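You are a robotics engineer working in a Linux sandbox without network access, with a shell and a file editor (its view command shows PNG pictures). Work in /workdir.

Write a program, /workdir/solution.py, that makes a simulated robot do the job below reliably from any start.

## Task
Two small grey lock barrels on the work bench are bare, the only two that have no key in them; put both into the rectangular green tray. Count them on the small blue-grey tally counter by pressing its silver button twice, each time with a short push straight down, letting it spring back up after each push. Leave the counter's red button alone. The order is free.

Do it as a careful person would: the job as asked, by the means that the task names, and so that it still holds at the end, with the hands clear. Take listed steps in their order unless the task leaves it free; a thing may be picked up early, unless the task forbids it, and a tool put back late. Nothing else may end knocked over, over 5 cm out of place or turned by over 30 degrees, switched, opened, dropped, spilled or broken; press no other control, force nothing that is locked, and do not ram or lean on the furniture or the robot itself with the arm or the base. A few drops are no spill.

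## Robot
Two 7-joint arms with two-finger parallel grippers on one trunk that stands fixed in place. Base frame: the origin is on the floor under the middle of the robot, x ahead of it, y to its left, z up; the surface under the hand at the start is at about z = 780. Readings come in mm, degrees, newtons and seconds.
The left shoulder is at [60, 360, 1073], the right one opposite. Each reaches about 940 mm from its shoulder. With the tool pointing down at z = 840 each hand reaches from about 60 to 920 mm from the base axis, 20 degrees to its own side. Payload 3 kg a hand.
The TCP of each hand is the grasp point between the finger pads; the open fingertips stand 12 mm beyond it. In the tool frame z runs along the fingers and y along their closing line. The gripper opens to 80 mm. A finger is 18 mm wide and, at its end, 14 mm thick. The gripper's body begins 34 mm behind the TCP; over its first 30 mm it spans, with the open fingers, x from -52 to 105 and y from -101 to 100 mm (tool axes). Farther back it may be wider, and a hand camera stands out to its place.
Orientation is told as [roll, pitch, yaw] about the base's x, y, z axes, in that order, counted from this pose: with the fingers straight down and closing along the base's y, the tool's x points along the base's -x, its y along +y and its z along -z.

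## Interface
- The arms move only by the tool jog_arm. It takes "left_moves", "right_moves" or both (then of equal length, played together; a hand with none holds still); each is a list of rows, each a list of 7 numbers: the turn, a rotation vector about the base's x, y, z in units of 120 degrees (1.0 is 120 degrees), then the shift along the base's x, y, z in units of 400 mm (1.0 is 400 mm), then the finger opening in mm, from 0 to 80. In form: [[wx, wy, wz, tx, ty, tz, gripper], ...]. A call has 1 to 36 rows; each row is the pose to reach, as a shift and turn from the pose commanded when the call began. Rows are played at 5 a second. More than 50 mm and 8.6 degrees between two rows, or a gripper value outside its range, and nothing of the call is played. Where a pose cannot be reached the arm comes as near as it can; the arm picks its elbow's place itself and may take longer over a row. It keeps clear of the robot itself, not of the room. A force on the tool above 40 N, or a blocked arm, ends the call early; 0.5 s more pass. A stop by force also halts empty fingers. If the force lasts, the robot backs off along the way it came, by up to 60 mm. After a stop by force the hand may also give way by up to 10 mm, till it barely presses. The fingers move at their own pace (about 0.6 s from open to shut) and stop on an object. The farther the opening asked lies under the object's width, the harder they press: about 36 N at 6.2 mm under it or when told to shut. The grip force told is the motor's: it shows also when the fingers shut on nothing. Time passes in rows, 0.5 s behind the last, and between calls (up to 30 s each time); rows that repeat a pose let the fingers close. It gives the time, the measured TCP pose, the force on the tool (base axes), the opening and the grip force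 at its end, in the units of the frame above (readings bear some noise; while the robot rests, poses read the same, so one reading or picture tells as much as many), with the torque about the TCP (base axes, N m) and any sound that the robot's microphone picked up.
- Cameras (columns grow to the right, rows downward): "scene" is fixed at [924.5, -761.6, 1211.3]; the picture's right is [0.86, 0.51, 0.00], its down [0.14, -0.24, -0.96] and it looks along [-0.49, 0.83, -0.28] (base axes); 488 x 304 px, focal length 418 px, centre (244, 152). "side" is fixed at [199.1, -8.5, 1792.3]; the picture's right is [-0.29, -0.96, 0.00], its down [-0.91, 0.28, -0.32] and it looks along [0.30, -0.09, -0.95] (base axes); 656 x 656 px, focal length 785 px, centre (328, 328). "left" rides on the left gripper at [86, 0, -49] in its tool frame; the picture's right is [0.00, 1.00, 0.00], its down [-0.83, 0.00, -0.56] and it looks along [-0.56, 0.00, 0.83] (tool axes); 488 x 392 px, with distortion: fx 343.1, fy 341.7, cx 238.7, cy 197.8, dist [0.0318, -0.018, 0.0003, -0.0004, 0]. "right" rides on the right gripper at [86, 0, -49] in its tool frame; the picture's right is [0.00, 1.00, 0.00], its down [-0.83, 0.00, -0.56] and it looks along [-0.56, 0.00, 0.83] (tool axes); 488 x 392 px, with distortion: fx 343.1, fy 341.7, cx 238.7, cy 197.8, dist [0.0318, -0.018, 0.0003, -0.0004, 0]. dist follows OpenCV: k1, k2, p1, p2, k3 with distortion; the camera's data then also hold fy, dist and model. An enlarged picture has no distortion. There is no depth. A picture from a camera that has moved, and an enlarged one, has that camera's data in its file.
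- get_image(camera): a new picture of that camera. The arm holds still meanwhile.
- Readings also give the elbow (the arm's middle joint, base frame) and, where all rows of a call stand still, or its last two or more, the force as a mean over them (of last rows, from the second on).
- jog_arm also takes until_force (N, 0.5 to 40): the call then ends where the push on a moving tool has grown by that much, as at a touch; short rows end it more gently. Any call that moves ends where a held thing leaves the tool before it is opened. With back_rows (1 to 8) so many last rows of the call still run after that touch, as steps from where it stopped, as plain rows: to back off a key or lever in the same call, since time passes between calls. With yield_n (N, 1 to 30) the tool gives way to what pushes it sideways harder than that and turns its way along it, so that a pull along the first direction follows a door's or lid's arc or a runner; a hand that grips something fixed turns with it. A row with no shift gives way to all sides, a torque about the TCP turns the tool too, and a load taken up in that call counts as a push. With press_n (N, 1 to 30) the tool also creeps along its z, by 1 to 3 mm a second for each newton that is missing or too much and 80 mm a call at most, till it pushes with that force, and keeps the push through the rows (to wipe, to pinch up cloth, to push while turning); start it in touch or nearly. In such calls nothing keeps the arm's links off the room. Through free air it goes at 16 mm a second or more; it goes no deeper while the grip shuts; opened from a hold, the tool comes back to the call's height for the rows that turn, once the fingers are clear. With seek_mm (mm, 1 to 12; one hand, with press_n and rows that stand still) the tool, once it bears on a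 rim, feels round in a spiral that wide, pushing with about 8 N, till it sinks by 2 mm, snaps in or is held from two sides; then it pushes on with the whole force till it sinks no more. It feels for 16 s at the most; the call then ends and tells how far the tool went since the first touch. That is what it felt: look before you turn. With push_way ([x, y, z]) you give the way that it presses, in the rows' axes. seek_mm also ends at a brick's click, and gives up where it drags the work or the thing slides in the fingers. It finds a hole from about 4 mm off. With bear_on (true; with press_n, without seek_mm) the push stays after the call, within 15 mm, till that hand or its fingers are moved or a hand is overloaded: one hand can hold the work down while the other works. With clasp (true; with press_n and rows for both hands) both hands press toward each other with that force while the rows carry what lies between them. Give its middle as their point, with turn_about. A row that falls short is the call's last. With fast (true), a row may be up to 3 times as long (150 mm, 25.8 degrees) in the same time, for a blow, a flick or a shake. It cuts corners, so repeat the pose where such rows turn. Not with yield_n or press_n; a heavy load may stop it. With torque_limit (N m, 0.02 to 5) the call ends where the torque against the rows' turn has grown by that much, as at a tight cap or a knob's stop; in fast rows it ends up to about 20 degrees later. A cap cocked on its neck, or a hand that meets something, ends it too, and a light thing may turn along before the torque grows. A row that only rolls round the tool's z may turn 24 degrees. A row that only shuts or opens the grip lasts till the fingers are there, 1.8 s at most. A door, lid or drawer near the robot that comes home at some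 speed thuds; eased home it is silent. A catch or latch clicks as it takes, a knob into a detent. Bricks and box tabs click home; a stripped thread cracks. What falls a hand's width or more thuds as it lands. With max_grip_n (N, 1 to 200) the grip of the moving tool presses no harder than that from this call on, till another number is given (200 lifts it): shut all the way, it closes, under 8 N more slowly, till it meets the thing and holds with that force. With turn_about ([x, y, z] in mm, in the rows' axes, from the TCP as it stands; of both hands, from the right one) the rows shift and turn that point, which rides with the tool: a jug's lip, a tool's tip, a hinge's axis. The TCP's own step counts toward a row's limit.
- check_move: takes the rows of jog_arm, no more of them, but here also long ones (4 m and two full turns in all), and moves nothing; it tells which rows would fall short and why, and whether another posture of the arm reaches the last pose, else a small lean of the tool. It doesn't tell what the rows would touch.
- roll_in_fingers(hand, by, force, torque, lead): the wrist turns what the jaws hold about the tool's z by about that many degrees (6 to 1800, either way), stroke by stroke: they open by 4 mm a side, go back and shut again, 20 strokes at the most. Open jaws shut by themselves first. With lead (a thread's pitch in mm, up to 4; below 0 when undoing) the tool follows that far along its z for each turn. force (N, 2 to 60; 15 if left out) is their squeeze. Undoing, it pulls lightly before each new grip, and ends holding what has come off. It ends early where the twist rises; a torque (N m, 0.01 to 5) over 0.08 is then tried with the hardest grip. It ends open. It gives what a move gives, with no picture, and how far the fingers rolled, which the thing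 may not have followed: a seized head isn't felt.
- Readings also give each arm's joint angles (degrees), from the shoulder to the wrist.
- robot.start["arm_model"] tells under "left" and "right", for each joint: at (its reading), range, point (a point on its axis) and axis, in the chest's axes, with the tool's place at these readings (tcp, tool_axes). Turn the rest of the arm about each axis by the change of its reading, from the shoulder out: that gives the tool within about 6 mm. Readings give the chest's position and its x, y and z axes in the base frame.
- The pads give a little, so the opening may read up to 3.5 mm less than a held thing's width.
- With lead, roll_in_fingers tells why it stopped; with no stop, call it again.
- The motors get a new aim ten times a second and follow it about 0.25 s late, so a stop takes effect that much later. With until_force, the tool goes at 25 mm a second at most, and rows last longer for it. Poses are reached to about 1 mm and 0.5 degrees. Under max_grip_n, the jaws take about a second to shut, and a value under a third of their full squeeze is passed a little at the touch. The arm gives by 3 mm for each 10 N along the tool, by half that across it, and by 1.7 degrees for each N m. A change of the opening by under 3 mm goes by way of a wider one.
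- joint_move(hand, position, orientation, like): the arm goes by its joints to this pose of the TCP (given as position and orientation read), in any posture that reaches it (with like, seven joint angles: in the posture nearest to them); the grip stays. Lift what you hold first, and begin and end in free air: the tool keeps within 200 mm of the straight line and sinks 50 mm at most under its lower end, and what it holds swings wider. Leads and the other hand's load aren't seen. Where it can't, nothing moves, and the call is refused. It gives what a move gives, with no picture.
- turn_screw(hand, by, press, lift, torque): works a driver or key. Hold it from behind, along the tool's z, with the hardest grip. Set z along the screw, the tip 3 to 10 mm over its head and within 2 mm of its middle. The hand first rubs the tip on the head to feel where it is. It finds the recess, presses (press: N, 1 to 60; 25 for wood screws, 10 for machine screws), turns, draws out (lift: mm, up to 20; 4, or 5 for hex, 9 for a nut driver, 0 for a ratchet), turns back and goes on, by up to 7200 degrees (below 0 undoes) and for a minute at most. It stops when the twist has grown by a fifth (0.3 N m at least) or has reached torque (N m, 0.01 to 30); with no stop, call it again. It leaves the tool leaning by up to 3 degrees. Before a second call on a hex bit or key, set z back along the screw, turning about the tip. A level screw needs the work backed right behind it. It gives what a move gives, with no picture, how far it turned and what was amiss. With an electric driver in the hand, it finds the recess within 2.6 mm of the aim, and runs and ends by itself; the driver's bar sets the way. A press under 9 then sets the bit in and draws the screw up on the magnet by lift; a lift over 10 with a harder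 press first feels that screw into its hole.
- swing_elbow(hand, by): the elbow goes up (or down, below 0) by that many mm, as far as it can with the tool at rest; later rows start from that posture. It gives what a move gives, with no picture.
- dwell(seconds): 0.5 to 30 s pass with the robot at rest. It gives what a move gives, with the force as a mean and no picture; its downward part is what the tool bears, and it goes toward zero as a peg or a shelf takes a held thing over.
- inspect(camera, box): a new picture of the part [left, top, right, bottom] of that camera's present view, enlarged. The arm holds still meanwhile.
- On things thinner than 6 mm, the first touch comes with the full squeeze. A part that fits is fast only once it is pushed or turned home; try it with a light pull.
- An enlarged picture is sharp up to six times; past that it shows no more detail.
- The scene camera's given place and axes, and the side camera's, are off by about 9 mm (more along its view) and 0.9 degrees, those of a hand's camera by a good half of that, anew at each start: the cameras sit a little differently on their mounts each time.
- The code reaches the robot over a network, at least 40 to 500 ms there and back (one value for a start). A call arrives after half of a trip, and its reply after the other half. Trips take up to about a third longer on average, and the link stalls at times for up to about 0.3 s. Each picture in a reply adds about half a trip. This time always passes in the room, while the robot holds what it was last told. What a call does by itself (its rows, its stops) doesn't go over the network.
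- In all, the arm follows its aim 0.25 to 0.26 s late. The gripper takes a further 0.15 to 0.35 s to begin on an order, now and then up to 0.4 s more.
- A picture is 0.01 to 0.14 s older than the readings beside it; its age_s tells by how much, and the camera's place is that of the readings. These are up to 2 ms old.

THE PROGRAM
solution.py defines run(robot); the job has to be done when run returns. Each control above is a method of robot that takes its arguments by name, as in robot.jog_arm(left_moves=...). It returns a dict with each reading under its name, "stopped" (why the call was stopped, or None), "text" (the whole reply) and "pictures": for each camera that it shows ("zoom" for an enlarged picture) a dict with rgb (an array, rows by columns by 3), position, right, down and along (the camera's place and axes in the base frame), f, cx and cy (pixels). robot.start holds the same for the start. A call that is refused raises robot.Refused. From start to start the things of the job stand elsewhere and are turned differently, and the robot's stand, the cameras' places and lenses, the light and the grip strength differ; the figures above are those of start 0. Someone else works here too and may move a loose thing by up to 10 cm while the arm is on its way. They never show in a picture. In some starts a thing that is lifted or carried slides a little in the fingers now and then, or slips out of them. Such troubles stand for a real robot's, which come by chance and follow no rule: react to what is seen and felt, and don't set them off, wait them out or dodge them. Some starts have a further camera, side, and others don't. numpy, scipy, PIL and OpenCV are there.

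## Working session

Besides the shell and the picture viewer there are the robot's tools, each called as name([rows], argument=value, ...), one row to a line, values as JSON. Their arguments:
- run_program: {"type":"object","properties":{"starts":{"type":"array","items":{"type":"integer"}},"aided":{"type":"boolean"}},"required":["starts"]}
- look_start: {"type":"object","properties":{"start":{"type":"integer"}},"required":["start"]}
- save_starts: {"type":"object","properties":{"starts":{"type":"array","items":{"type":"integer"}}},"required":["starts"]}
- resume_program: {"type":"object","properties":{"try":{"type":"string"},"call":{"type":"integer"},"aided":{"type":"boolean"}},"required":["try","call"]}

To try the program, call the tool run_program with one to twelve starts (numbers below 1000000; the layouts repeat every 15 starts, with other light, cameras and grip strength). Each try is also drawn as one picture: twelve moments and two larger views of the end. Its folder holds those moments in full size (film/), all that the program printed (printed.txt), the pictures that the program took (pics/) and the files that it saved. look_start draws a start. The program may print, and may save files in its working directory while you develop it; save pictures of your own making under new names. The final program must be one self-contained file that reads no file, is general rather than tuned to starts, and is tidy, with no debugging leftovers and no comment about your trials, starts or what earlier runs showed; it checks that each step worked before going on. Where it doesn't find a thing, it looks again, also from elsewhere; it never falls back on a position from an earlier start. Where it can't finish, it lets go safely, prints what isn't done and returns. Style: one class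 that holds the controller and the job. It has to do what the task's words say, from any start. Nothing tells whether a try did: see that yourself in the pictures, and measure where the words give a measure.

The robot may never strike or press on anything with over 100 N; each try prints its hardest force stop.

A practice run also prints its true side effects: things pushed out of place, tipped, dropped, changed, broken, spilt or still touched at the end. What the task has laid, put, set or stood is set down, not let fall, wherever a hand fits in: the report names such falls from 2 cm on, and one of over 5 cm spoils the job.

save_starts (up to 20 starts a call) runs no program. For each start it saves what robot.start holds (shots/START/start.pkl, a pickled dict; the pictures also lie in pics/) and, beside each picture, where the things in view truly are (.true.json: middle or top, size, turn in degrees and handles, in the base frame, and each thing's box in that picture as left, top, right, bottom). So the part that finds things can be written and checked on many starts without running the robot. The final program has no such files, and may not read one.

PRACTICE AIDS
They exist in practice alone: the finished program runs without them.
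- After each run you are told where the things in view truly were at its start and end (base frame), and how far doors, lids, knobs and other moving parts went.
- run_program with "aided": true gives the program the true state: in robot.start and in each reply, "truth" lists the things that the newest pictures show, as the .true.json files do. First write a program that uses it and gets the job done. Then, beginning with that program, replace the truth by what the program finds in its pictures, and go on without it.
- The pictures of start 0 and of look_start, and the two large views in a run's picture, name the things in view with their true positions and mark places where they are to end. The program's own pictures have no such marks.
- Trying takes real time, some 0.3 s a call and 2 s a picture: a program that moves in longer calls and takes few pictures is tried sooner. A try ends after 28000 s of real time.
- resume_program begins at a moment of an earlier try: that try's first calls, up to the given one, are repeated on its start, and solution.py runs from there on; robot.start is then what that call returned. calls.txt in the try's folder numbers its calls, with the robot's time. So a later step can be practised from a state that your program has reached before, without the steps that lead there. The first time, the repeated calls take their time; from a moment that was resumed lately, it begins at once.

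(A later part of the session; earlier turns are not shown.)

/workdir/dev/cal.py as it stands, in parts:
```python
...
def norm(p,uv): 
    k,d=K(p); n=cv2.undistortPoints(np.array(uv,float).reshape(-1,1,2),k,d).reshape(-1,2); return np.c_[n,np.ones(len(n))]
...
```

View /workdir/dev/a.png

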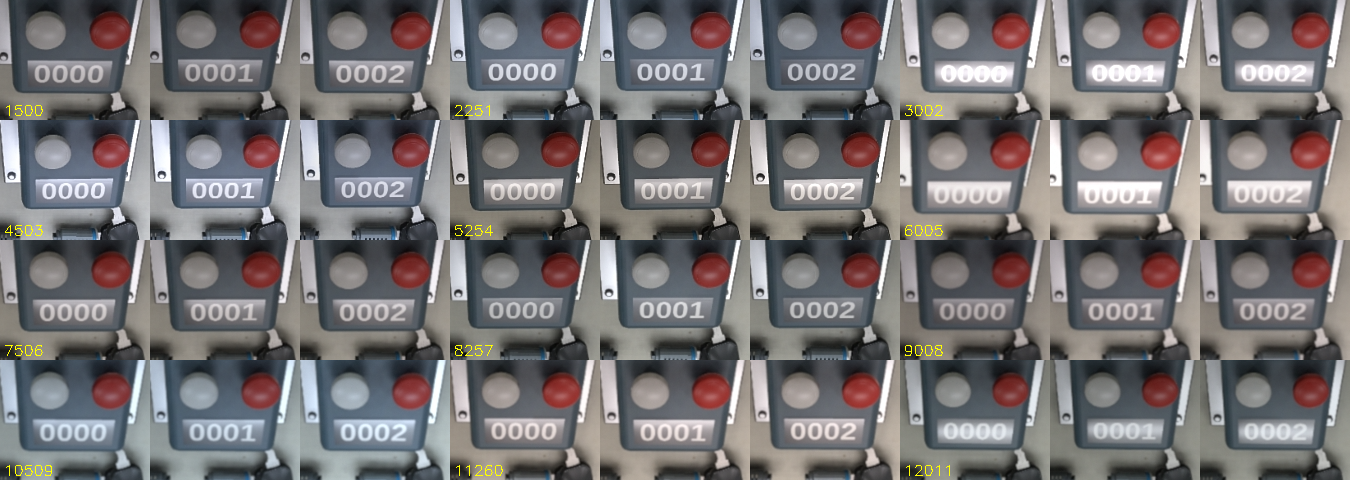

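```bash
cd /workdir && ls runs; grep -l "back_rows" runs/*/solution.py dev/*.py | head; for f in $(grep -l "back_rows" runs/*/solution.py | head -1); do grep -n -B12 -A12 back_rows $f | head -80; done; for r in runs/00[0-5]*; do echo == $r; head -c 2500 $r/printed.txt; done | head -150
```

```text
002_start2
003_start4
004_start0
004_start1
004_start10
004_start11
004_start3
004_start5
004_start6
004_start9
005_start0
006_start0
007_start0
007_start4
008_start1
008_start2
008_start3
008_start5
008_start6
008_start7
009_start10
009_start11
009_start12
009_start13
009_start14
009_start7
009_start8
009_start9
010_start101
010_start1010
010_start202
010_start303
010_start404
010_start505
010_start606
010_start707
010_start808
010_start909
011_start1
011_start10
011_start11
011_start2
011_start3
011_start5
011_start6
011_start8
011_start9
012_start1
012_start10
012_start11
012_start12
012_start13
012_start2
012_start3
012_start5
012_start6
012_start7
012_start8
012_start9
013_start1
013_start11
013_start12
013_start14
013_start2
013_start3
013_start4
013_start7
013_start8
013_start9
014_start3
014_start606
014_start7
015_start10509
015_start11260
015_start12011
015_start1500
015_start2251
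015_start3002
015_start4503
015_start5254
015_start6005
015_start7506
015_start8257
015_start9008
runs/003_start4/solution.py
73-        b.go('right',[490,-170,940],ori(-60,0)); b.pic('right','survey')
74-        b.go('right',key+[0,30,80],D,g=0); b.pic('right','c1')
75-        b.go('right',key+[0,-2,60],D,g=0); b.pic('right','c2')
76-        b.pic('scene'); b.pic('side')
77-        b.go('right',key+[0,-2,20],D,g=0)
78-        for z in np.arange(18,7,-1.0):
79-            l=b.go('right',key+[0,-2,z],D,hold=2)
80-            print('   ',[x for x in l['text'].split('\n') if not x.startswith(('left','right_','chest','right j','time'))],[t.get('now') for t in l['truth'] if 'key' in t['name'] and 'now' in t])
81-            if l['right_contact_force'][2]>15: break
82-        l=b.go('right',key+[0,-2,60],D); print([x for x in l['text'].split('\n') if not x.startswith(('left','right_','chest','right j','time'))]); b.pic('right','c3')
83-        b.go('right',key+[0,-2,24],D)
84-        rows=[[0,0,0,0,0,-k*4/400,0] for k in range(1,7)]+[[0,0,0,0,0,12/400,0]]
85:        l=robot.jog_arm(right_moves=rows,until_force=9,back_rows=1); b.last=l; print(l['text'])
86-        l=b.go('right',key+[0,-2,60],D); b.pic('right','c4')
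87-    finally: b.save()
== runs/002_start2
<class 'list'>
go  right [ 356.5 -329.1 1350. ] -> [356.1, -329.3, 1350.4] [0.0, -0.1, 0.0] F [0.3, 0.6, 0.3] w 80.0 0.1 q [0.0, -39.4, 3.2, 112.9, 2.1, 106.3, 3.1] el [-77.5, -354.4, 1367.8] stop None t 2.0 []
time_s: 2.0
left_position: [628.9, 45.0, 1172.8]
left_orientation: [0.0, 0.0, 0.0]
left_contact_force: [-0.1, -0.8, 0.5]
left_ft_torque: [0.05, -0.03, 0.01]
left_gripper_width: 79.9
left_gripper_force: 0.1
left_joint angles: [26.6, 16.9, 2.8, 81.1, -0.8, 82.0, 29.5]
left_elbow: [211.5, 279.4, 1350.6]
right_position: [356.1, -329.3, 1350.4]
right_orientation: [0.0, -0.1, 0.0]
right_contact_force: [0.3, 0.6, 0.3]
right_ft_torque: [0.0, -0.02, -0.02]
right_gripper_width: 80.0
right_gripper_force: 0.1
right_joint angles: [0.0, -39.4, 3.2, 112.9, 2.1, 106.3, 3.1]
right_elbow: [-77.5, -354.4, 1367.8]
right joints allow a turn about the tool's z of: [240.0, -330.0]
chest position: [0.2, -0.1, 1072.9]
chest axes: [[1.0, 0.0, -0.0001], [0.0, 1.0, 0.0], [0.0001, 0.0, 1.0]]
dict_keys(['stopped', 'text', 'time_s', 'left_position', 'left_orientation', 'left_contact_force', 'left_ft_torque', 'left_gripper_width', 'left_gripper_force', 'left_joint angles', 'left_elbow', 'right_position', 'right_orientation', 'right_contact_force', 'right_ft_torque', 'right_gripper_width', 'right_gripper_force', 'right_joint angles', 'right_elbow', "right joints allow a turn about the tool's z of", 'chest position', 'chest axes', 'truth', 'pictures'])
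go  right [ 400 -400 1350] -> [400.3, -399.8, 1350.0] [0.1, 0.0, 0.0] F [-0.2, 0.2, 0.4] w 80.0 0.0 q [-1.4, -32.1, -3.3, 108.1, -1.7, 104.0, -4.7] el [-39.2, -361.4, 1382.8] stop None t 3.2 []
go  left [ 420   50 1100] -> [420.8, 50.4, 1099.5] [0.0, -0.2, 0.0] F [1.4, 0.1, 0.1] w 79.9 0.0 q [31.4, -13.9, 8.8, 129.6, 2.2, 64.0, 38.9] el [58.0, 348.5, 1398.8] stop None t 5.0 []
taken dict_keys(['stopped', 'text', 'taken', 'truth', 'pictures'])
go  left [529  -7 900] -> [528.9, -7.3, 900.0] [0.0, 0.1, 0.0] F [0.1, -0.6, -0.5] w 79.9 0.1 q [30.3, 21.2, 8.0, 117.2, -4.3, 42.0, 40.9] el [217.6, 250.8, 1339.0] stop None t 7.0 []
go  left [529  -7 850] -> [528.4, -7.2, 850.4] [0.0, 0.1, 0.0] F [1.1, -0.7, -0.2] w 30.1 0.0 q [30.8, 26.6, 7.3, 117.4, -5.5, 36.3, 41.8] el [235.9, 237.9, 1318.5] stop None t 8.7 []
3.00 times; it has an f, cx and cy of its own {'position': array([442.2,  -6.8, 900.2]), 'right': array([1.8e-03, 1.0e+00, 6.0e-04]), 'down': array([ 0.828 , -0.0018,  0.5607]), 'along': array([ 5.607e-01, -5.000e-04, -8.280e-01]), 'f'== runs/003_start4
go  right [ 408.2 -336.  1350. ] -> [408.4, -335.3, 1349.7] [0.0, -0.1, 0.0] F [-0.9, 0.6, -0.4] w 80.0 0.1 q [1.3, -31.2, 1.7, 107.6, 0.9, 103.5, 3.0] el [-32.1, -361.3, 1384.7] stop None t 1.8 []
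go  right [ 400 -400 1350] -> [399.3, -400.1, 1350.8] [0.1, 0.0, 0.1] F [0.3, 0.2, 0.2] w 80.0 0.1 q [-0.3, -32.4, -4.0, 108.2, -2.1, 104.1, -4.3] el [-42.1, -367.3, 1384.1] stop None t 2.9 []
go  left [ 380    0 1200] -> [380.3, -0.2, 1200.6] [0.1, 21.8, 0.2] F [-0.5, 0.4, -0.1] w 80.0 0.1 q [33.3, -4.2, 8.2, 102.9, 14.9, 97.7, 41.6] el [102.6, 320.0, 1394.6] stop None t 4.4 []
go  left [ 560    0 1150] -> [560.5, 0.1, 1149.3] [-0.1, 8.5, -0.1] F [-0.1, 0.1, 1.0] w 80.0 0.0 q [29.6, 15.1, 5.4, 86.0, 3.5, 86.0, 34.2] el [194.0, 271.7, 1357.2] stop None t 6.3 []
go  left [ 560  120 1100] -> [560.0, 120.0, 1100.0] [0.1, -0.2, -40.1] F [-0.3, 0.4, -0.8] w 80.0 0.0 q [22.5, -0.1, 3.1, 114.4, -0.1, 65.5, -14.4] el [135.4, 325.9, 1387.7] stop None t 8.5 []
go  left [ 600  -50 1100] -> [598.3, -50.2, 1100.1] [0.2, -0.3, 40.2] F [0.4, -0.4, -1.3] w 80.0 0.1 q [34.5, 22.6, 3.6, 83.3, -1.8, 74.3, 78.5] el [220.0, 243.9, 1333.3] stop None t 11.6 []
go  left [ 520   50 1080] -> [520.8, 49.8, 1079.8] [-0.2, -14.9, -0.4] F [-1.5, -0.1, -0.2] w 80.0 0.1 q [31.5, -4.8, 4.2, 126.5, -11.1, 46.5, 42.1] el [102.3, 323.2, 1395.4] stop None t 13.8 []
go  left [579. -57. 942.] -> [578.9, -56.4, 942.4] [0.2, 0.3, 87.1] F [-0.7, -0.1, 0.1] w 80.0 0.2 q [55.7, 29.3, -19.6, 98.8, 12.2, 54.0, 118.3] el [210.4, 190.2, 1311.4] stop None t 17.3 []
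go  left [579. -57. 862.] -> [578.7, -56.4, 862.1] [-0.2, 0.0, 87.1] F [-0.9, -0.6, 1.1] w 30.5 0.1 q [57.7, 37.2, -21.3, 100.1, 17.6, 45.9, 115.2] el [220.0, 163.6, 1279.5] stop None t 18.8 []
barrel [579. -57. 786.] [579. -57. 786.]
go  left [579. -57. 814.] -> [580.5, -56.7, 813.5] [-0.1, -0.1, 87.2] F [0.7, -0.3, 0.8] w 30.5 0.1 q [58.9, 43.3, -22.4, 98.5, 22.4, 42.7, 112.5] el [228.3, 142.3, 1250.3] stop None t 20.1 []
go  left [579. -57. 784.] -> [579.2, -58.1, 792.3] [0.0, -0.1, 87.1] F [0.2, 0.9, -0.7] w 30.5 0.1 q [58.3, 45.5, -21.4, 97.9, 23.1, 41.0, 112.2] el [232.5, 140.4, 1239.2] stop stopped in row 6 (left hand): the force on the tool changed by as much as was asked; the commanded pose now lies on the row's line, as far along as the tool got t 22.1 []
go  left [579.2 -58.1 793. ] -> [579.0, -58.4, 793.3] [-0.1, -0.2, 86.6] F [-0.4, 0.7, 0.2] w 12.6 39.1 q [58.2, 45.4, -21.3, 98.0, 23.0, 41.0, 111.8] el [232.2, 138.3, 1241.9] stop None == runs/004_start0
go  right [ 438.3 -299.  1350. ] -> [437.8, -301.4, 1350.0] [0.0, -0.2, 0.0] F [0.3, -0.2, 0.3] w 80.1 0.0 q [3.2, -25.9, 3.9, 103.4, 1.7, 102.3, 7.0] el [-2.9, -359.7, 1393.2] stop None t 1.6 []
go  right [ 400 -400 1350] -> [399.2, -399.6, 1349.8] [0.2, -0.1, 0.1] F [-1.0, 0.8, 0.1] w 80.1 0.1 q [0.5, -32.5, -4.4, 108.4, -2.3, 104.0, -3.9] el [-37.4, -368.4, 1387.8] stop None t 2.9 []
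go  left [ 462.     0.  1173.9] -> [462.8, 0.6, 1175.9] [0.2, 24.9, 0.1] F [0.0, 1.6, 0.8] w 79.6 0.1 q [25.4, 9.6, 11.6, 89.5, 12.9, 101.1, 37.5] el [168.7, 288.7, 1372.8] stop None t 4.8 []
go  left [ 482.9   81.5 1046.4] -> [481.3, 81.1, 1045.1] [-0.1, 0.3, -40.0] F [0.0, -0.4, 0.4] w 79.6 0.0 q [23.1, -5.5, 10.2, 128.9, 1.2, 56.9, -7.5] el [100.4, 325.6, 1397.0] stop None t 6.9 []
go  left [451.    0.  966.6] -> [450.4, 0.5, 966.8] [-0.3, -8.1, 0.1] F [-0.2, 0.4, 0.3] w 79.6 0.1 q [27.0, 2.8, 16.6, 133.7, -10.0, 37.9, 51.2] el [132.5, 296.9, 1388.4] stop None t 9.1 []
go  left [ 482.9  -81.5 1046.4] -> [483.0, -82.5, 1044.2] [0.5, 0.0, 39.7] F [-0.3, -0.1, 1.2] w 79.6 0.1 q [31.0, 13.1, 16.5, 106.0, -4.2, 62.0, 88.8] el [178.6, 263.4, 1363.3] stop None t 11.2 []
go  left [ 625.1   30.  1101. ] -> [626.4, 33.3, 1102.3] [-0.2, 10.1, 0.2] F [-0.2, 0.1, 0.1] w 79.6 0.0 q [17.0, 25.0, 14.9, 78.9, -0.8, 85.5, 31.3] el [251.2, 282.5, 1326.5] stop None t 13.5 []
go  left [529.  -7. 932.] -> [527.4, -10.6, 932.8] [-0.1, -0.2, 0.1] F [-0.5, 0.7, 0.0] w 79.6 0.1 q [23.3, 18.5, 15.8, 116.3, -7.0, 45.8, 43.3] el [212.2, 269.5, 1346.7] stop None t 15.7 []
go  left [529.  -7. 862.] -> [529.3, -6.9, 862.2] [-0.2, -0.1, -0.3] F [0.0, -0.4, -0.1] w 50.0 0.1 q [24.1, 25.9, 14.0, 117.4, -9.9, 37.6, 44.3] el [244.8, 258.3, 1323.4] stop None t 17.0 []
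go  left [529.  -7. 932.] -> [529.8, -5.7, 933.1] [0.2, 0.0, 0.2] F [-1.1, 0.5, -0.3] w 80.1 0.0 q [23.1, 18.4, 15.5, 116.3, -7.0, 46.2, 42.9] el [211.9, 270.6, 1347.9] stop None t 18.4 []
go  left [761.2 122.5 924.4] -> [759.4, 121.8, 923.7] [0.2, -19.0, -60.3] F [0.2, 0.4, -0.1] w 80.1 0.1 q [-5.6, 39.7, 26.9, 92.7, -5.3, 37.3, -42.7] el [321.6, 347.6, 1268.9] stop None t 20.7 []
go  left [772.6 102.7 858.2] -> [773.1, 103.0, 857.3] [0.0, -18.8, -60.0] F [-0.7, -0.2, -1.3] w 49.8 0.0 q [-1.3, 48.9, 24.0, 86.6, -7.5, 34.1, -41.3] el [347.7, 332.5, 1224.8] stop None t 22.5 []
go  left [761.2 122.5 924.4] -> [762.0, 121.7, 923.8] [-0.2, -19.1, -59.9] F [0.9, -1.0, 0.3] w 79.9 0.1 q [-5.5, 40.1, 26.8, 91.9, -5.0, 37.9, -42.7] el [321.5, 349.4, 12== runs/004_start1
go  right [ 464.7 -293.7 1350. ] -> [462.4, -297.1, 1350.5] [0.0, -0.1, 0.0] F [0.6, 0.3, -0.1] w 80.0 0.0 q [3.2, -21.7, 4.1, 99.7, 1.5, 101.8, 7.3] el [19.4, -355.9, 1395.3] stop None t 1.7 []
go  right [ 400 -400 1350] -> [402.4, -397.0, 1348.8] [0.1, 0.0, 0.1] F [0.7, 0.0, 0.0] w 80.0 0.2 q [0.3, -32.1, -4.1, 108.3, -2.1, 103.7, -3.7] el [-37.7, -364.0, 1383.6] stop None t 3.3 []
go  left [ 462.     0.  1173.9] -> [460.9, -1.5, 1173.0] [-0.1, 24.8, -0.3] F [-0.1, -0.2, -0.4] w 80.1 0.0 q [24.8, 9.4, 12.6, 90.3, 13.0, 100.3, 37.4] el [170.1, 286.4, 1372.6] stop None t 5.3 []
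go  left [ 482.9   81.5 1046.4] -> [484.6, 81.7, 1048.7] [0.0, 0.3, -39.9] F [0.6, 0.4, 0.5] w 80.1 0.1 q [22.3, -5.3, 10.8, 128.0, 1.2, 57.5, -7.5] el [102.2, 327.0, 1393.2] stop None t 7.9 []
go  left [451.    0.  966.6] -> [448.1, 0.1, 965.6] [0.0, -8.2, 0.3] F [-0.5, 0.1, 1.1] w 80.1 0.2 q [26.3, 2.8, 17.6, 133.9, -10.6, 38.0, 52.2] el [133.0, 297.3, 1384.3] stop None t 10.4 []
go  left [ 482.9  -81.5 1046.4] -> [484.5, -80.2, 1045.1] [0.1, 0.3, 40.1] F [0.2, 0.3, -0.3] w 80.1 0.1 q [30.0, 12.8, 17.2, 106.4, -4.0, 61.5, 88.7] el [175.3, 265.4, 1361.8] stop None t 12.9 []
go  left [ 625.1   30.  1101. ] -> [624.9, 30.2, 1101.9] [-0.2, 9.8, -0.6] F [-0.4, -1.2, -0.4] w 80.1 0.1 q [16.6, 24.9, 15.8, 79.1, -1.4, 85.1, 31.1] el [252.2, 282.4, 1324.9] stop None t 15.3 []
go  left [529.  -7. 932.] -> [528.9, -6.5, 931.7] [0.0, 0.1, 0.5] F [-0.4, 0.7, -0.3] w 80.1 0.1 q [22.3, 18.6, 16.4, 116.3, -7.1, 46.1, 43.3] el [213.7, 273.6, 1347.7] stop None t 17.6 []
go  left [529.  -7. 862.] -> [528.8, -8.3, 861.8] [0.0, 0.2, -0.1] F [-0.5, 1.0, 0.6] w 50.0 0.0 q [23.7, 26.1, 14.6, 117.0, -10.2, 38.2, 44.8] el [245.6, 255.0, 1320.9] stop None t 19.3 []
go  left [529.  -7. 932.] -> [528.2, -7.2, 932.5] [0.0, -0.3, -0.1] F [0.6, -0.1, -1.1] w 79.8 0.0 q [22.6, 18.3, 16.2, 116.8, -7.3, 45.5, 43.0] el [210.9, 273.1, 1347.7] stop None t 20.9 []
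go  left [761.2 122.5 924.4] -> [762.5, 122.2, 926.4] [0.0, -19.0, -60.5] F [0.6, 1.3, 0.6] w 79.8 0.1 q [-5.9, 40.1, 27.3, 91.7, -5.5, 38.2, -42.9] el [320.5, 350.9, 1267.6] stop None t 23.3 []
go  left [772.6 102.7 858.2] -> [774.5, 102.0, 857.0] [-0.3, -18.9, -59.5] F [0.7, -0.4, 0.4] w 49.8 0.0 q [-1.3, 49.4, 24.2, 86.0, -7.7, 34.3, -40.8] el [351.5, 329.0, 1220.7] stop None t 25.1 []
go  left [761.2 122.5 924.4] -> [758.7, 124.5, 923.5] [0.2, -19.1, -59.7] F [0.9, 0.5, 0.2] w 80.2 0.1 q [-5.9, 39.4, 27.0, 93.3, -5.3, 36.9, -42.3] el [318.7, 345.7, 1270.3== runs/004_start10
go  right [ 622.5 -310.6 1350. ] -> [620.7, -311.1, 1350.7] [0.0, -0.1, 0.0] F [0.5, -0.9, 0.7] w 79.9 0.0 q [2.8, 8.3, 2.5, 66.0, -0.4, 105.6, 5.2] el [188.0, -350.6, 1373.0] stop None t 1.6 []
go  right [ 400 -400 1350] -> [401.5, -399.7, 1349.8] [0.1, -0.1, 0.1] F [0.9, -0.1, -0.8] w 79.9 0.1 q [-1.2, -32.2, -3.4, 108.2, -1.8, 103.8, -4.6] el [-40.5, -365.0, 1385.7] stop None t 3.5 []
go  left [ 462.     0.  1173.9] -> [461.8, -0.3, 1174.0] [0.2, 24.5, -0.1] F [-0.5, -0.5, 0.7] w 80.0 0.0 q [26.8, 9.2, 10.3, 90.2, 12.9, 100.4, 37.3] el [170.2, 289.1, 1372.5] stop None t 5.0 []
go  left [ 482.9   81.5 1046.4] -> [481.8, 81.3, 1047.1] [-0.4, 0.4, -40.1] F [-1.6, 0.2, 0.6] w 80.0 0.1 q [24.4, -5.4, 8.8, 128.5, 1.4, 57.4, -7.7] el [101.5, 327.6, 1397.5] stop None t 7.2 []
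go  left [451.    0.  966.6] -> [451.6, 0.1, 965.6] [0.2, -8.0, 0.4] F [0.9, -0.2, 0.1] w 80.0 0.0 q [28.4, 3.2, 15.2, 133.2, -10.6, 38.5, 52.0] el [135.3, 293.6, 1386.2] stop None t 9.3 []
go  left [ 482.9  -81.5 1046.4] -> [483.1, -81.4, 1046.5] [0.4, 0.0, 40.1] F [-0.8, -0.3, 0.3] w 80.0 0.1 q [32.2, 12.7, 15.1, 106.1, -3.7, 62.1, 88.8] el [175.4, 263.5, 1363.7] stop None t 11.5 []
go  left [ 625.1   30.  1101. ] -> [625.2, 30.1, 1101.0] [-0.6, 10.3, -0.5] F [0.0, 0.2, -0.5] w 80.0 0.1 q [18.0, 25.0, 13.7, 78.8, 0.0, 85.4, 30.5] el [252.4, 278.8, 1323.8] stop None t 13.6 []
go  left [579.  43. 932.] -> [578.8, 43.4, 932.4] [-0.1, 0.0, 0.2] F [0.1, -0.7, -0.1] w 80.0 0.1 q [19.8, 20.1, 12.2, 113.7, -5.6, 46.7, 35.3] el [227.9, 282.2, 1340.9] stop None t 15.5 []
go  left [579.  43. 862.] -> [578.5, 42.4, 861.4] [-0.1, 0.0, 0.2] F [0.2, -1.0, -0.5] w 50.0 0.0 q [20.8, 27.4, 10.9, 114.5, -7.8, 38.8, 36.9] el [257.5, 269.1, 1314.0] stop None t 17.4 []
go  left [579.  43. 932.] -> [579.6, 44.4, 931.8] [0.1, -0.3, -0.2] F [0.3, 0.4, 0.0] w 80.1 0.0 q [20.0, 20.1, 11.9, 113.8, -6.0, 46.5, 35.1] el [224.0, 278.4, 1343.2] stop None t 19.2 []
go  left [811.2 172.5 924.4] -> [810.9, 169.9, 925.2] [0.2, -18.7, -60.0] F [0.4, -0.7, -0.4] w 80.1 0.1 q [-5.8, 46.0, 24.0, 79.9, -4.0, 44.3, -47.9] el [341.6, 354.1, 1241.2] stop None t 22.2 []
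go  left [822.6 152.7 858.2] -> [822.0, 154.3, 859.1] [-0.1, -19.1, -59.9] F [-0.4, 0.0, 0.6] w 50.0 0.0 q [-3.0, 54.7, 22.5, 74.6, -5.1, 40.7, -47.9] el [363.9, 345.4, 1192.4] stop None t 24.4 []
go  left [811.2 172.5 924.4] -> [811.3, 172.9, 923.9] [-0.1, -19.1, -59.8] F [-0.2, 0.1, 0.7] w 80.0 0.0 q [-6.4, 46.1, 24.2, 80.1, -3.5, 44.1, -48.5] el [345.6, 358.2, 12== runs/004_start11
go  right [ 420.8 -334.6 1350. ] -> [420.2, -335.3, 1350.2] [0.0, -0.1, 0.0] F [-0.1, 0.1, -0.1] w 80.2 0.0 q [1.4, -29.3, 1.6, 106.0, 0.8, 103.1, 3.0] el [-20.4, -360.2, 1386.2] stop None t 1.6 []
go  right [ 400 -400 1350] -> [401.0, -400.1, 1349.8] [0.1, 0.0, 0.1] F [-0.3, 0.6, 0.2] w 80.2 0.1 q [-0.3, -32.2, -4.0, 108.2, -2.0, 103.9, -4.3] el [-39.0, -364.4, 1384.5] stop None t 2.6 []
go  left [ 462.     0.  1173.9] -> [461.8, 0.3, 1174.0] [0.1, 25.1, 0.1] F [-0.3, 0.0, 0.0] w 80.1 0.2 q [2.9, 11.4, 36.9, 90.1, 9.3, 100.1, 40.6] el [181.2, 300.2, 1372.2] stop None t 6.3 []
go  left [ 482.9   81.5 1046.4] -> [482.9, 80.9, 1047.2] [0.0, 0.1, -40.3] F [0.3, -0.2, 0.0] w 80.1 0.2 q [-0.7, -6.5, 33.5, 128.5, 4.2, 57.0, -10.1] el [91.9, 315.5, 1395.5] stop None t 8.2 []
go  left [451.    0.  966.6] -> [450.9, 0.1, 966.0] [-0.2, -8.2, 0.4] F [-0.2, -0.2, 0.1] w 80.1 0.1 q [3.4, 3.8, 40.2, 133.5, -12.9, 38.2, 53.6] el [141.0, 299.3, 1383.6] stop None t 10.4 []
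go  left [ 482.9  -81.5 1046.4] -> [482.8, -80.7, 1046.4] [0.1, -0.2, 39.8] F [0.4, -0.3, 0.4] w 80.1 0.1 q [8.0, 15.6, 41.6, 106.4, -11.9, 62.4, 93.9] el [196.0, 286.8, 1361.7] stop None t 12.5 []
go  left [ 625.1   30.  1101. ] -> [625.2, 28.7, 1100.4] [-0.4, 10.2, -0.1] F [0.8, -0.1, -0.1] w 80.1 0.0 q [-2.6, 30.6, 42.5, 78.3, -13.7, 86.6, 38.9] el [276.4, 313.6, 1315.6] stop None t 14.4 []
go  left [529. -57. 932.] -> [528.3, -56.2, 932.9] [0.3, 0.1, 0.1] F [-0.2, -1.2, 0.2] w 80.1 0.0 q [4.6, 29.0, 40.7, 108.0, -23.9, 52.0, 57.0] el [265.2, 288.2, 1320.7] stop None t 16.4 []
go  left [529. -57. 862.] -> [530.4, -56.0, 861.3] [0.3, -0.1, 0.0] F [0.7, 0.5, -0.2] w 50.1 0.0 q [8.4, 35.8, 35.5, 108.5, -29.2, 45.0, 60.1] el [292.9, 276.6, 1290.9] stop None t 18.1 []
go  left [529. -57. 932.] -> [528.6, -57.7, 931.9] [-0.2, 0.0, 0.0] F [0.4, -0.5, 0.5] w 80.0 0.1 q [4.3, 29.1, 41.1, 108.3, -24.1, 51.3, 57.1] el [264.2, 289.1, 1318.4] stop None t 19.3 []
go  left [761.2  72.5 924.4] -> [761.2, 73.2, 924.9] [0.0, -19.1, -60.4] F [0.7, -0.1, 0.8] w 80.0 0.1 q [-16.6, 51.9, 48.4, 86.1, -33.2, 43.5, -24.4] el [348.1, 385.8, 1225.8] stop None t 21.5 []
go  left [772.6  52.7 858.2] -> [772.5, 52.3, 857.7] [-0.3, -18.8, -59.6] F [-0.6, -0.4, 0.5] w 50.3 0.0 q [-10.0, 59.7, 43.1, 79.6, -35.2, 40.5, -23.2] el [366.5, 355.8, 1181.9] stop None t 22.7 []
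go  left [761.2  72.5 924.4] -> [762.1, 72.3, 925.2] [0.3, -19.2, -59.8] F [0.6, 0.5, -0.7] w 79.9 0.1 q [-16.4, 51.7, 48.1, 86.3, -33.7, 43.0, -23.2] el [347.5, 380.== runs/004_start3
go  right [ 385.6 -294.4 1350. ] -> [387.4, -294.0, 1348.6] [0.0, -0.1, 0.0] F [0.2, 0.1, -1.5] w 79.9 0.1 q [4.3, -33.9, 4.2, 109.6, 2.4, 104.1, 8.5] el [-46.5, -363.0, 1381.0] stop None t 2.1 []
go  right [ 400 -400 1350] -> [398.9, -398.6, 1352.4] [0.2, 0.1, 0.1] F [0.8, -0.1, 0.5] w 79.9 0.0 q [1.8, -32.3, -5.1, 107.8, -2.6, 104.5, -3.3] el [-37.2, -369.0, 1382.5] stop None t 3.5 []
go  left [ 462.     0.  1173.9] -> [461.4, -0.5, 1176.1] [0.1, 24.8, -0.3] F [0.0, 0.6, -0.4] w 79.9 0.1 q [27.7, 9.4, 9.3, 89.6, 13.3, 101.1, 37.1] el [173.1, 286.2, 1368.3] stop None t 5.1 []
go  left [ 482.9   81.5 1046.4] -> [482.7, 79.6, 1041.7] [-0.2, 0.4, -39.7] F [0.4, 0.2, 0.1] w 79.9 0.0 q [25.4, -4.8, 8.0, 128.6, 1.0, 56.6, -6.9] el [104.1, 325.4, 1396.0] stop None t 7.6 []
go  left [451.    0.  966.6] -> [453.3, 2.0, 968.8] [-0.3, -8.1, 0.1] F [-0.1, 0.0, 0.0] w 79.9 0.1 q [29.1, 2.8, 14.2, 133.4, -9.8, 38.2, 50.8] el [131.3, 295.2, 1388.0] stop None t 10.0 []
go  left [ 482.9  -81.5 1046.4] -> [481.0, -81.0, 1045.8] [0.4, -0.4, 39.9] F [0.1, 0.2, -0.2] w 79.9 0.1 q [33.1, 12.4, 14.4, 106.6, -3.9, 61.8, 88.9] el [171.1, 265.2, 1362.4] stop None t 12.5 []
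go  left [ 625.1   30.  1101. ] -> [624.6, 28.5, 1101.2] [-0.2, 10.3, -0.3] F [-0.6, -0.8, -0.6] w 79.9 0.0 q [18.9, 25.2, 13.0, 78.5, 0.0, 85.6, 30.8] el [249.1, 276.4, 1323.7] stop None t 15.0 []
go  left [529.  -7. 932.] -> [533.3, -9.7, 933.9] [0.1, 0.1, 0.3] F [0.1, 0.3, -0.3] w 79.9 0.1 q [24.9, 19.0, 13.7, 115.2, -6.1, 46.6, 42.4] el [212.2, 266.2, 1344.7] stop None t 17.3 []
go  left [529.  -7. 862.] -> [526.1, -3.1, 864.3] [-0.1, -0.3, -0.3] F [0.1, 0.2, 0.1] w 49.9 0.0 q [25.6, 24.7, 12.4, 118.7, -8.7, 37.2, 43.5] el [235.3, 253.1, 1323.4] stop None t 19.5 []
go  left [529.  -7. 932.] -> [528.2, -5.5, 930.7] [-0.2, 0.3, 0.3] F [-0.6, 0.2, -0.8] w 79.9 0.1 q [24.6, 18.3, 13.8, 116.8, -5.5, 45.6, 41.9] el [214.1, 268.8, 1347.2] stop None t 21.8 []
go  left [761.2 122.5 924.4] -> [758.7, 118.3, 920.8] [0.4, -19.2, -60.1] F [-0.2, -0.5, 0.4] w 79.9 0.1 q [-3.9, 39.4, 25.1, 93.0, -3.8, 36.4, -43.1] el [322.8, 342.6, 1269.1] stop None t 25.0 []
go  left [772.6 102.7 858.2] -> [773.1, 107.3, 859.6] [-0.1, -19.0, -60.0] F [0.4, -0.2, -0.5] w 50.1 0.0 q [-0.9, 48.2, 23.0, 87.2, -5.5, 33.9, -42.9] el [347.4, 331.8, 1228.5] stop None t 27.9 []
go  left [761.2 122.5 924.4] -> [762.0, 120.3, 924.4] [-0.1, -19.1, -60.0] F [0.1, 0.1, 0.4] w 79.8 0.0 q [-4.1, 39.7, 25.2, 91.8, -3.5, 37.8, -43.5] el [321.9, 343.5, 1270== runs/004_start5
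go  right [ 519.  -370.8 1350. ] -> [519.9, -370.2, 1352.6] [0.0, -0.1, 0.0] F [-0.4, -0.6, 0.1] w 79.9 0.1 q [-0.6, -12.4, -0.6, 90.4, -0.1, 101.8, -1.2] el [71.4, -361.2, 1397.7] stop None t 1.8 []
go  right [ 400 -400 1350] -> [400.8, -403.6, 1347.9] [0.0, -0.1, 0.0] F [0.0, 0.2, -0.6] w 79.9 0.1 q [-2.1, -32.2, -3.2, 108.6, -1.7, 103.5, -5.2] el [-38.7, -362.2, 1384.4] stop None t 3.6 []
go  left [ 462.     0.  1173.9] -> [460.7, 0.1, 1176.8] [0.0, 25.0, -0.2] F [0.0, 0.3, 0.3] w 79.7 0.1 q [25.8, 9.4, 11.3, 89.6, 13.2, 101.2, 37.4] el [173.4, 288.5, 1370.6] stop None t 5.6 []
go  left [ 482.9   81.5 1046.4] -> [482.9, 79.3, 1043.2] [0.1, 0.1, -39.8] F [-0.3, 0.0, -0.5] w 79.7 0.0 q [23.5, -5.1, 9.9, 128.8, 1.0, 56.3, -7.0] el [102.1, 327.6, 1394.6] stop None t 8.4 []
go  left [451.    0.  966.6] -> [452.7, -0.6, 969.0] [-0.3, -8.4, 0.3] F [-0.2, -0.2, 0.2] w 79.7 0.1 q [27.6, 2.9, 16.0, 133.2, -10.5, 38.1, 51.6] el [136.4, 297.1, 1384.1] stop None t 11.2 []
go  left [ 482.9  -81.5 1046.4] -> [483.0, -81.2, 1043.3] [0.3, 0.3, 39.8] F [-0.2, 0.5, 0.8] w 79.7 0.1 q [31.4, 12.8, 15.9, 106.5, -3.7, 61.5, 88.5] el [174.3, 264.2, 1364.4] stop None t 14.0 []
go  left [ 625.1   30.  1101. ] -> [624.3, 29.7, 1101.4] [-0.4, 10.2, -0.1] F [0.6, -0.7, -0.3] w 79.7 0.1 q [17.6, 24.9, 14.4, 79.0, -0.4, 85.3, 31.2] el [250.0, 277.7, 1329.0] stop None t 16.9 []
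go  left [529.  -7. 932.] -> [528.3, -5.5, 935.8] [0.1, -0.1, -0.2] F [-0.9, 0.6, 0.0] w 79.7 0.0 q [23.3, 17.9, 15.3, 116.6, -6.6, 46.2, 42.3] el [208.1, 273.2, 1349.2] stop None t 19.4 []
go  left [529.  -7. 862.] -> [531.5, -5.6, 860.4] [0.0, -0.1, 0.3] F [0.3, -0.2, 0.9] w 50.0 0.1 q [24.6, 26.2, 13.3, 117.1, -9.6, 37.7, 44.5] el [242.1, 253.4, 1321.3] stop None t 21.4 []
go  left [529.  -7. 932.] -> [528.2, -9.4, 929.6] [0.1, -0.1, -0.3] F [0.2, 0.5, 0.1] w 79.8 0.1 q [23.8, 18.8, 15.1, 116.3, -6.9, 45.6, 42.7] el [214.3, 269.8, 1346.5] stop None t 23.9 []
go  left [761.2 122.5 924.4] -> [762.3, 125.1, 926.0] [0.0, -18.9, -60.2] F [-1.3, -0.7, 0.3] w 79.8 0.0 q [-5.3, 39.7, 26.3, 91.9, -4.5, 38.2, -43.4] el [322.4, 348.3, 1269.4] stop None t 26.5 []
go  left [772.6 102.7 858.2] -> [770.6, 102.3, 856.2] [0.0, -18.8, -59.9] F [0.0, -0.6, -0.1] w 49.9 0.0 q [-0.9, 48.5, 23.5, 87.4, -6.9, 33.5, -41.5] el [347.5, 333.8, 1226.7] stop None t 28.6 []
go  left [761.2 122.5 924.4] -> [761.1, 120.5, 921.7] [0.0, -18.9, -59.8] F [1.2, -1.1, -0.4] w 80.0 0.0 q [-4.6, 39.9, 25.9, 92.2, -4.6, 37.4, -42.5] el [324.6, 343.== runs/004_start6
go  right [ 569.6 -325.3 1350. ] -> [570.2, -325.1, 1350.4] [0.0, -0.2, 0.0] F [0.3, 0.1, 0.0] w 80.1 0.1 q [0.6, -3.0, 3.2, 80.4, 0.2, 102.4, 3.8] el [124.6, -354.3, 1394.0] stop None t 1.7 []
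go  right [ 400 -400 1350] -> [399.2, -400.0, 1348.1] [0.1, -0.1, 0.0] F [0.2, 0.4, 0.2] w 80.1 0.0 q [-2.4, -32.6, -2.7, 108.8, -1.4, 103.7, -5.0] el [-45.7, -360.4, 1386.2] stop None t 3.6 []
go  left [ 462.     0.  1173.9] -> [461.9, 1.0, 1174.2] [0.0, 24.8, 0.1] F [-0.2, 0.1, 0.6] w 79.9 0.1 q [34.1, 9.2, 1.9, 90.0, 14.3, 100.9, 36.4] el [166.3, 284.0, 1370.8] stop None t 5.2 []
go  left [ 482.9   81.5 1046.4] -> [482.0, 80.5, 1046.1] [-0.2, 0.4, -40.0] F [-0.5, 0.3, 0.6] w 79.9 0.0 q [32.2, -5.2, 1.2, 128.5, 0.3, 57.1, -6.8] el [103.8, 331.3, 1394.2] stop None t 7.9 []
go  left [451.    0.  966.6] -> [451.9, 0.5, 966.3] [0.4, -8.2, 0.2] F [0.6, -0.3, 0.4] w 79.9 0.1 q [35.8, 3.1, 7.8, 133.2, -10.4, 38.5, 51.6] el [135.5, 293.2, 1382.6] stop None t 10.5 []
go  left [ 482.9  -81.5 1046.4] -> [481.8, -82.3, 1047.3] [0.0, -0.2, 39.7] F [-0.6, 0.0, 0.2] w 79.9 0.0 q [38.7, 12.1, 8.2, 106.5, -2.2, 61.5, 87.5] el [167.6, 259.5, 1361.3] stop None t 13.1 []
go  left [ 625.1   30.  1101. ] -> [625.3, 30.0, 1099.8] [-0.4, 10.5, -0.2] F [-0.4, -0.5, 0.7] w 79.9 0.2 q [23.3, 24.9, 6.8, 78.6, 2.7, 85.6, 29.2] el [244.2, 267.3, 1324.2] stop None t 15.7 []
go  left [529.  -7. 932.] -> [529.4, -6.8, 933.3] [0.0, -0.3, 0.4] F [-0.3, -0.6, 1.2] w 79.9 0.1 q [30.2, 17.8, 8.2, 116.6, -3.8, 45.5, 41.1] el [202.6, 261.5, 1349.4] stop None t 18.1 []
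go  left [529.  -7. 862.] -> [528.8, -6.6, 862.2] [0.1, 0.1, -0.2] F [0.7, 0.8, 0.4] w 50.2 0.0 q [32.6, 25.2, 5.5, 117.4, -3.9, 37.6, 40.4] el [231.4, 240.2, 1326.9] stop None t 19.9 []
go  left [529.  -7. 932.] -> [529.0, -7.1, 931.1] [0.1, 0.1, -0.1] F [0.2, 0.0, 0.0] w 79.8 0.2 q [32.1, 18.1, 6.2, 116.4, -2.7, 45.8, 39.8] el [203.7, 260.5, 1348.3] stop None t 22.2 []
go  left [761.2 122.5 924.4] -> [762.5, 121.4, 925.1] [0.1, -19.2, -60.2] F [0.4, -0.2, -0.2] w 79.8 0.1 q [0.9, 38.3, 19.2, 91.9, 2.8, 37.7, -47.5] el [316.0, 328.5, 1271.2] stop None t 24.7 []
go  left [772.6 102.7 858.2] -> [771.7, 102.7, 857.1] [-0.3, -19.0, -59.5] F [0.0, 0.8, -1.3] w 50.0 0.1 q [4.0, 47.2, 17.5, 87.2, 1.2, 33.5, -45.9] el [341.8, 315.1, 1230.6] stop None t 27.0 []
go  left [761.2 122.5 924.4] -> [761.0, 122.2, 924.5] [0.1, -19.2, -60.1] F [0.5, -0.2, -0.3] w 80.0 0.0 q [0.6, 38.1, 19.4, 92.5, 2.7, 37.3, -47.4] el [315.1, 332.3, 1274.4] stop None t 28== runs/004_start9
go  right [ 424.3 -303.  1350. ] -> [424.5, -304.1, 1349.9] [0.0, -0.1, 0.0] F [-0.3, -0.2, -0.4] w 80.2 0.0 q [2.6, -28.1, 4.0, 105.1, 1.9, 102.9, 6.6] el [-17.0, -362.9, 1391.5] stop None t 1.7 []
go  right [ 400 -400 1350] -> [400.6, -399.4, 1351.6] [0.1, 0.0, 0.1] F [1.2, 0.5, -0.8] w 80.2 0.1 q [0.1, -32.1, -4.2, 107.9, -2.1, 104.2, -4.1] el [-36.4, -363.8, 1382.9] stop None t 3.1 []
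go  left [ 462.     0.  1173.9] -> [463.1, -0.4, 1174.3] [-0.1, 24.6, 0.1] F [-0.7, -0.2, 0.7] w 80.2 0.1 q [26.8, 9.4, 10.2, 90.0, 13.2, 100.4, 37.3] el [169.5, 289.2, 1370.7] stop None t 4.7 []
go  left [ 482.9   81.5 1046.4] -> [482.0, 82.9, 1045.4] [0.1, 0.4, -40.1] F [0.9, 0.0, 0.3] w 80.2 0.0 q [24.5, -5.5, 8.7, 128.8, 0.8, 56.9, -7.4] el [100.0, 331.3, 1396.6] stop None t 7.2 []
go  left [451.    0.  966.6] -> [449.7, -0.0, 966.6] [-0.1, -7.9, 0.1] F [0.0, -0.6, 0.0] w 80.2 0.0 q [28.4, 2.9, 15.3, 133.4, -9.9, 38.3, 51.2] el [132.8, 296.0, 1383.4] stop None t 9.6 []
go  left [ 482.9  -81.5 1046.4] -> [484.1, -82.1, 1046.3] [0.2, -0.1, 39.9] F [-0.1, -0.3, -0.6] w 80.2 0.1 q [32.2, 12.8, 15.2, 106.0, -3.9, 61.8, 88.8] el [174.0, 264.0, 1363.2] stop None t 12.0 []
go  left [ 625.1   30.  1101. ] -> [627.8, 27.2, 1103.1] [-0.4, 10.1, -0.2] F [-0.6, -0.6, 0.6] w 80.2 0.1 q [18.3, 25.9, 13.8, 77.3, -0.5, 86.0, 31.1] el [254.3, 274.2, 1320.7] stop None t 14.4 []
go  left [529. -57. 932.] -> [526.9, -56.2, 929.5] [0.2, -0.3, 0.4] F [1.2, 0.3, 0.6] w 80.2 0.0 q [28.1, 23.3, 14.8, 109.5, -8.3, 48.1, 47.7] el [224.4, 247.2, 1331.5] stop None t 16.8 []
go  left [529. -57. 862.] -> [528.6, -56.7, 862.7] [0.0, 0.2, -0.2] F [-0.4, 0.0, 0.1] w 50.1 0.1 q [28.8, 30.2, 13.5, 109.8, -10.1, 41.3, 48.0] el [250.7, 233.7, 1307.2] stop None t 18.9 []
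go  left [529. -57. 932.] -> [529.0, -54.6, 930.4] [0.0, 0.2, -0.2] F [-0.5, -0.7, -0.6] w 79.7 0.0 q [27.7, 23.3, 14.9, 109.3, -7.7, 48.5, 46.3] el [225.6, 250.2, 1331.8] stop None t 20.5 []
go  left [761.2  72.5 924.4] -> [759.3, 72.3, 926.4] [-0.2, -19.3, -60.0] F [-0.3, -0.8, 0.1] w 79.7 0.1 q [-1.2, 42.3, 26.9, 88.2, -7.4, 38.5, -37.6] el [330.7, 328.1, 1255.7] stop None t 22.9 []
go  left [772.6  52.7 858.2] -> [774.2, 49.8, 857.6] [0.1, -18.9, -59.6] F [-0.1, -0.6, -0.7] w 49.9 0.0 q [3.9, 52.2, 23.6, 80.7, -9.9, 35.7, -35.7] el [353.8, 306.6, 1206.6] stop None t 25.1 []
go  left [761.2  72.5 924.4] -> [761.7, 74.1, 924.9] [0.1, -18.9, -60.1] F [-0.1, 0.4, -0.2] w 80.2 0.0 q [-0.7, 42.6, 26.3, 87.5, -7.6, 39.0, -37.7] el [328.5, 324.== runs/005_start0
144 Trying again: the tray has been moved
206 Trying again: the tray has been moved
268 Trying again: the tray has been moved
```

```bash
cd /workdir && tail -50 runs/003_start4/printed.txt | cut -c1-230 | sed -E 's/ q \[.*\] el \[[^]]*\]//' | grep -v "^left_\|^chest\|joint\|elbow"; sed -n 60,80p runs/015_start2251/calls.txt | tr '\n' ';'
```

```text
go  right [ 554. -345.  850.] -> [553.8, -344.8, 851.1] [-0.3, -0.2, 0.3] F [0.3, 0.0, -0.1] w 0.0 30.4 stop None t 78.3 []
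go  right [ 554. -345.  848.] -> [554.7, -345.4, 847.1] [0.2, 0.1, -0.3] F [-0.6, 0.7, -0.7] w 0.0 30.4 stop None t 79.5 []
    [] [-0.0, -0.0]
go  right [ 554. -345.  847.] -> [553.6, -345.3, 846.9] [-0.1, -0.1, 0.1] F [1.3, -0.2, 0.3] w 0.0 30.4 stop None t 80.8 []
    [] [-0.0, -0.0]
go  right [ 554. -345.  846.] -> [554.4, -344.6, 846.3] [-0.1, -0.1, 0.1] F [-0.4, 0.3, 1.1] w 0.0 30.1 stop None t 82.1 []
    [] [0.1, -0.0]
go  right [ 554. -345.  845.] -> [553.7, -344.7, 845.2] [-0.1, -0.1, 0.1] F [-0.9, -0.4, 1.3] w 0.0 30.4 stop None t 83.4 []
    [] [1.3, -0.0]
go  right [ 554. -345.  844.] -> [553.7, -345.1, 844.2] [0.3, 0.1, -0.4] F [0.2, 0.0, 2.3] w 0.0 30.6 stop None t 84.7 []
    [] [2.0, -0.0]
go  right [ 554. -345.  843.] -> [553.7, -344.6, 842.7] [-0.1, -0.1, 0.1] F [-0.5, -0.3, 2.8] w 0.0 30.4 stop None t 85.9 []
    ['heard: click'] [3.5, -0.0]
go  right [ 554. -345.  842.] -> [554.3, -345.6, 842.5] [-0.1, -0.1, 0.1] F [-1.2, 1.8, 2.5] w 0.0 30.4 stop None t 87.2 []
    [] [3.8, -0.0]
go  right [ 554. -345.  841.] -> [554.0, -345.4, 841.4] [0.3, 0.1, 0.1] F [0.9, -1.4, 2.1] w 0.0 30.4 stop None t 88.5 []
    [] [4.9, -0.0]
go  right [ 554. -345.  840.] -> [554.0, -345.1, 840.4] [-0.2, -0.2, 0.0] F [0.5, -1.2, 2.4] w 0.0 30.0 stop None t 89.8 []
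    [] [5.8, -0.0]
go  right [ 554. -345.  839.] -> [554.1, -345.1, 840.1] [0.0, 0.3, 0.0] F [-0.6, -1.3, 8.5] w 0.0 30.4 stop None t 91.0 []
    [] [6.0, -0.0]
go  right [ 554. -345.  838.] -> [554.0, -345.1, 840.0] [-0.1, 0.0, -0.1] F [-3.2, -3.1, 11.2] w 0.0 30.4 stop None t 92.3 []
    [] [6.0, -0.0]
go  right [ 554. -345.  890.] -> [553.2, -344.6, 885.8] [-0.1, 0.2, -0.1] F [-0.6, 0.2, 0.7] w 0.0 30.5 stop None t 93.5 []
[]
go  right [ 554. -345.  854.] -> [553.4, -345.8, 854.4] [0.2, -0.2, -0.1] F [-0.3, 0.1, -0.1] w 0.0 29.9 stop None t 94.7 []
time_s: 96.4
right_position: [554.2, -345.0, 841.1]
right_orientation: [0.1, -0.4, -0.1]
right_contact_force: [-0.6, 0.6, 2.8]
right_ft_torque: [-0.03, 0.02, 0.02]
right_gripper_width: 0.0
right_gripper_force: 0.5
heard: click
stops so far: 1, the hardest at 40 N
stopped in row 6 (right hand): the force on the tool passed its limit at 40 N (the readings are from after the stop); the commanded pose is now the measured one
go  right [ 554. -345.  890.] -> [553.4, -344.6, 888.0] [-0.1, 0.1, -0.1] F [-0.4, -0.7, 0.0] w 0.0 0.1 stop None t 97.5 []
60 117.5 s jog_arm;61 120.7 s jog_arm;62 123.9 s jog_arm;63 126.5 s jog_arm;64 126.6 s get_image;65 129.7 s jog_arm;66 129.8 s get_image;67 132.7 s jog_arm;68 132.8 s get_image;69 135.7 s jog_arm;70 135.8 s get_image;71 140.9 s jog_arm;72 141.0 s get_image;73 144.3 s jog_arm;74 144.4 s get_image;75 145.7 s jog_arm;76 145.8 s get_image;77 148.0 s jog_arm;78 150.0 s jog_arm;79 151.6 s jog_arm;80 151.7 s get_image;
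```

```bash
cd /workdir && cat > solution.py <<'EOF'
import numpy as np
def run(robot):
    st={'p':np.array(robot.start.get('right_position',[0,0,0]),float)}
    l=robot.jog_arm(right_moves=[[0,0,0,0,0,0,0]]*2)
    robot.get_image(camera='right')
    print(l['right_position'])
    def key(l): return [t.get('now') for t in l.get('truth',[]) if t['name']=='count key']
    def go(p):
        l=robot.jog_arm(right_moves=[[0,0,0,0,0,0,0]])
        d=(np.array(p)-l['right_position']); n=int(np.linalg.norm(d)/15)+2
        return robot.jog_arm(right_moves=[[0,0,0,*map(float,d*min(k/n,1)/400),0] for k in range(1,n+2)])
    for uf,step in [(0.6,1),(0.6,1),(1,1),(1,1),(1,1),(1,2),(1,2),(1.5,1),(1.5,1),(1.5,2),(2,1),(2,1),(2,2),(3,1),(4,1),(4,1),(4,1.5),(4,2)]:
        l0=go([503,-295.5,852]); t0=l0['time_s']
        l=robot.jog_arm(right_moves=[[0,0,0,0,0,-k*step/400,0] for k in range(1,int(15/step)+1)],until_force=uf)
        print(uf,step,'from',l0['right_position'][2],'->',l['right_position'][2],'key',key(l),'F',l['right_contact_force'][2],'dt',round(l['time_s']-t0,1),l.get('heard'),(l['stopped'] or '')[:75])
    go([503,-295.5,900])
EOF
```

```text
(no output)
```

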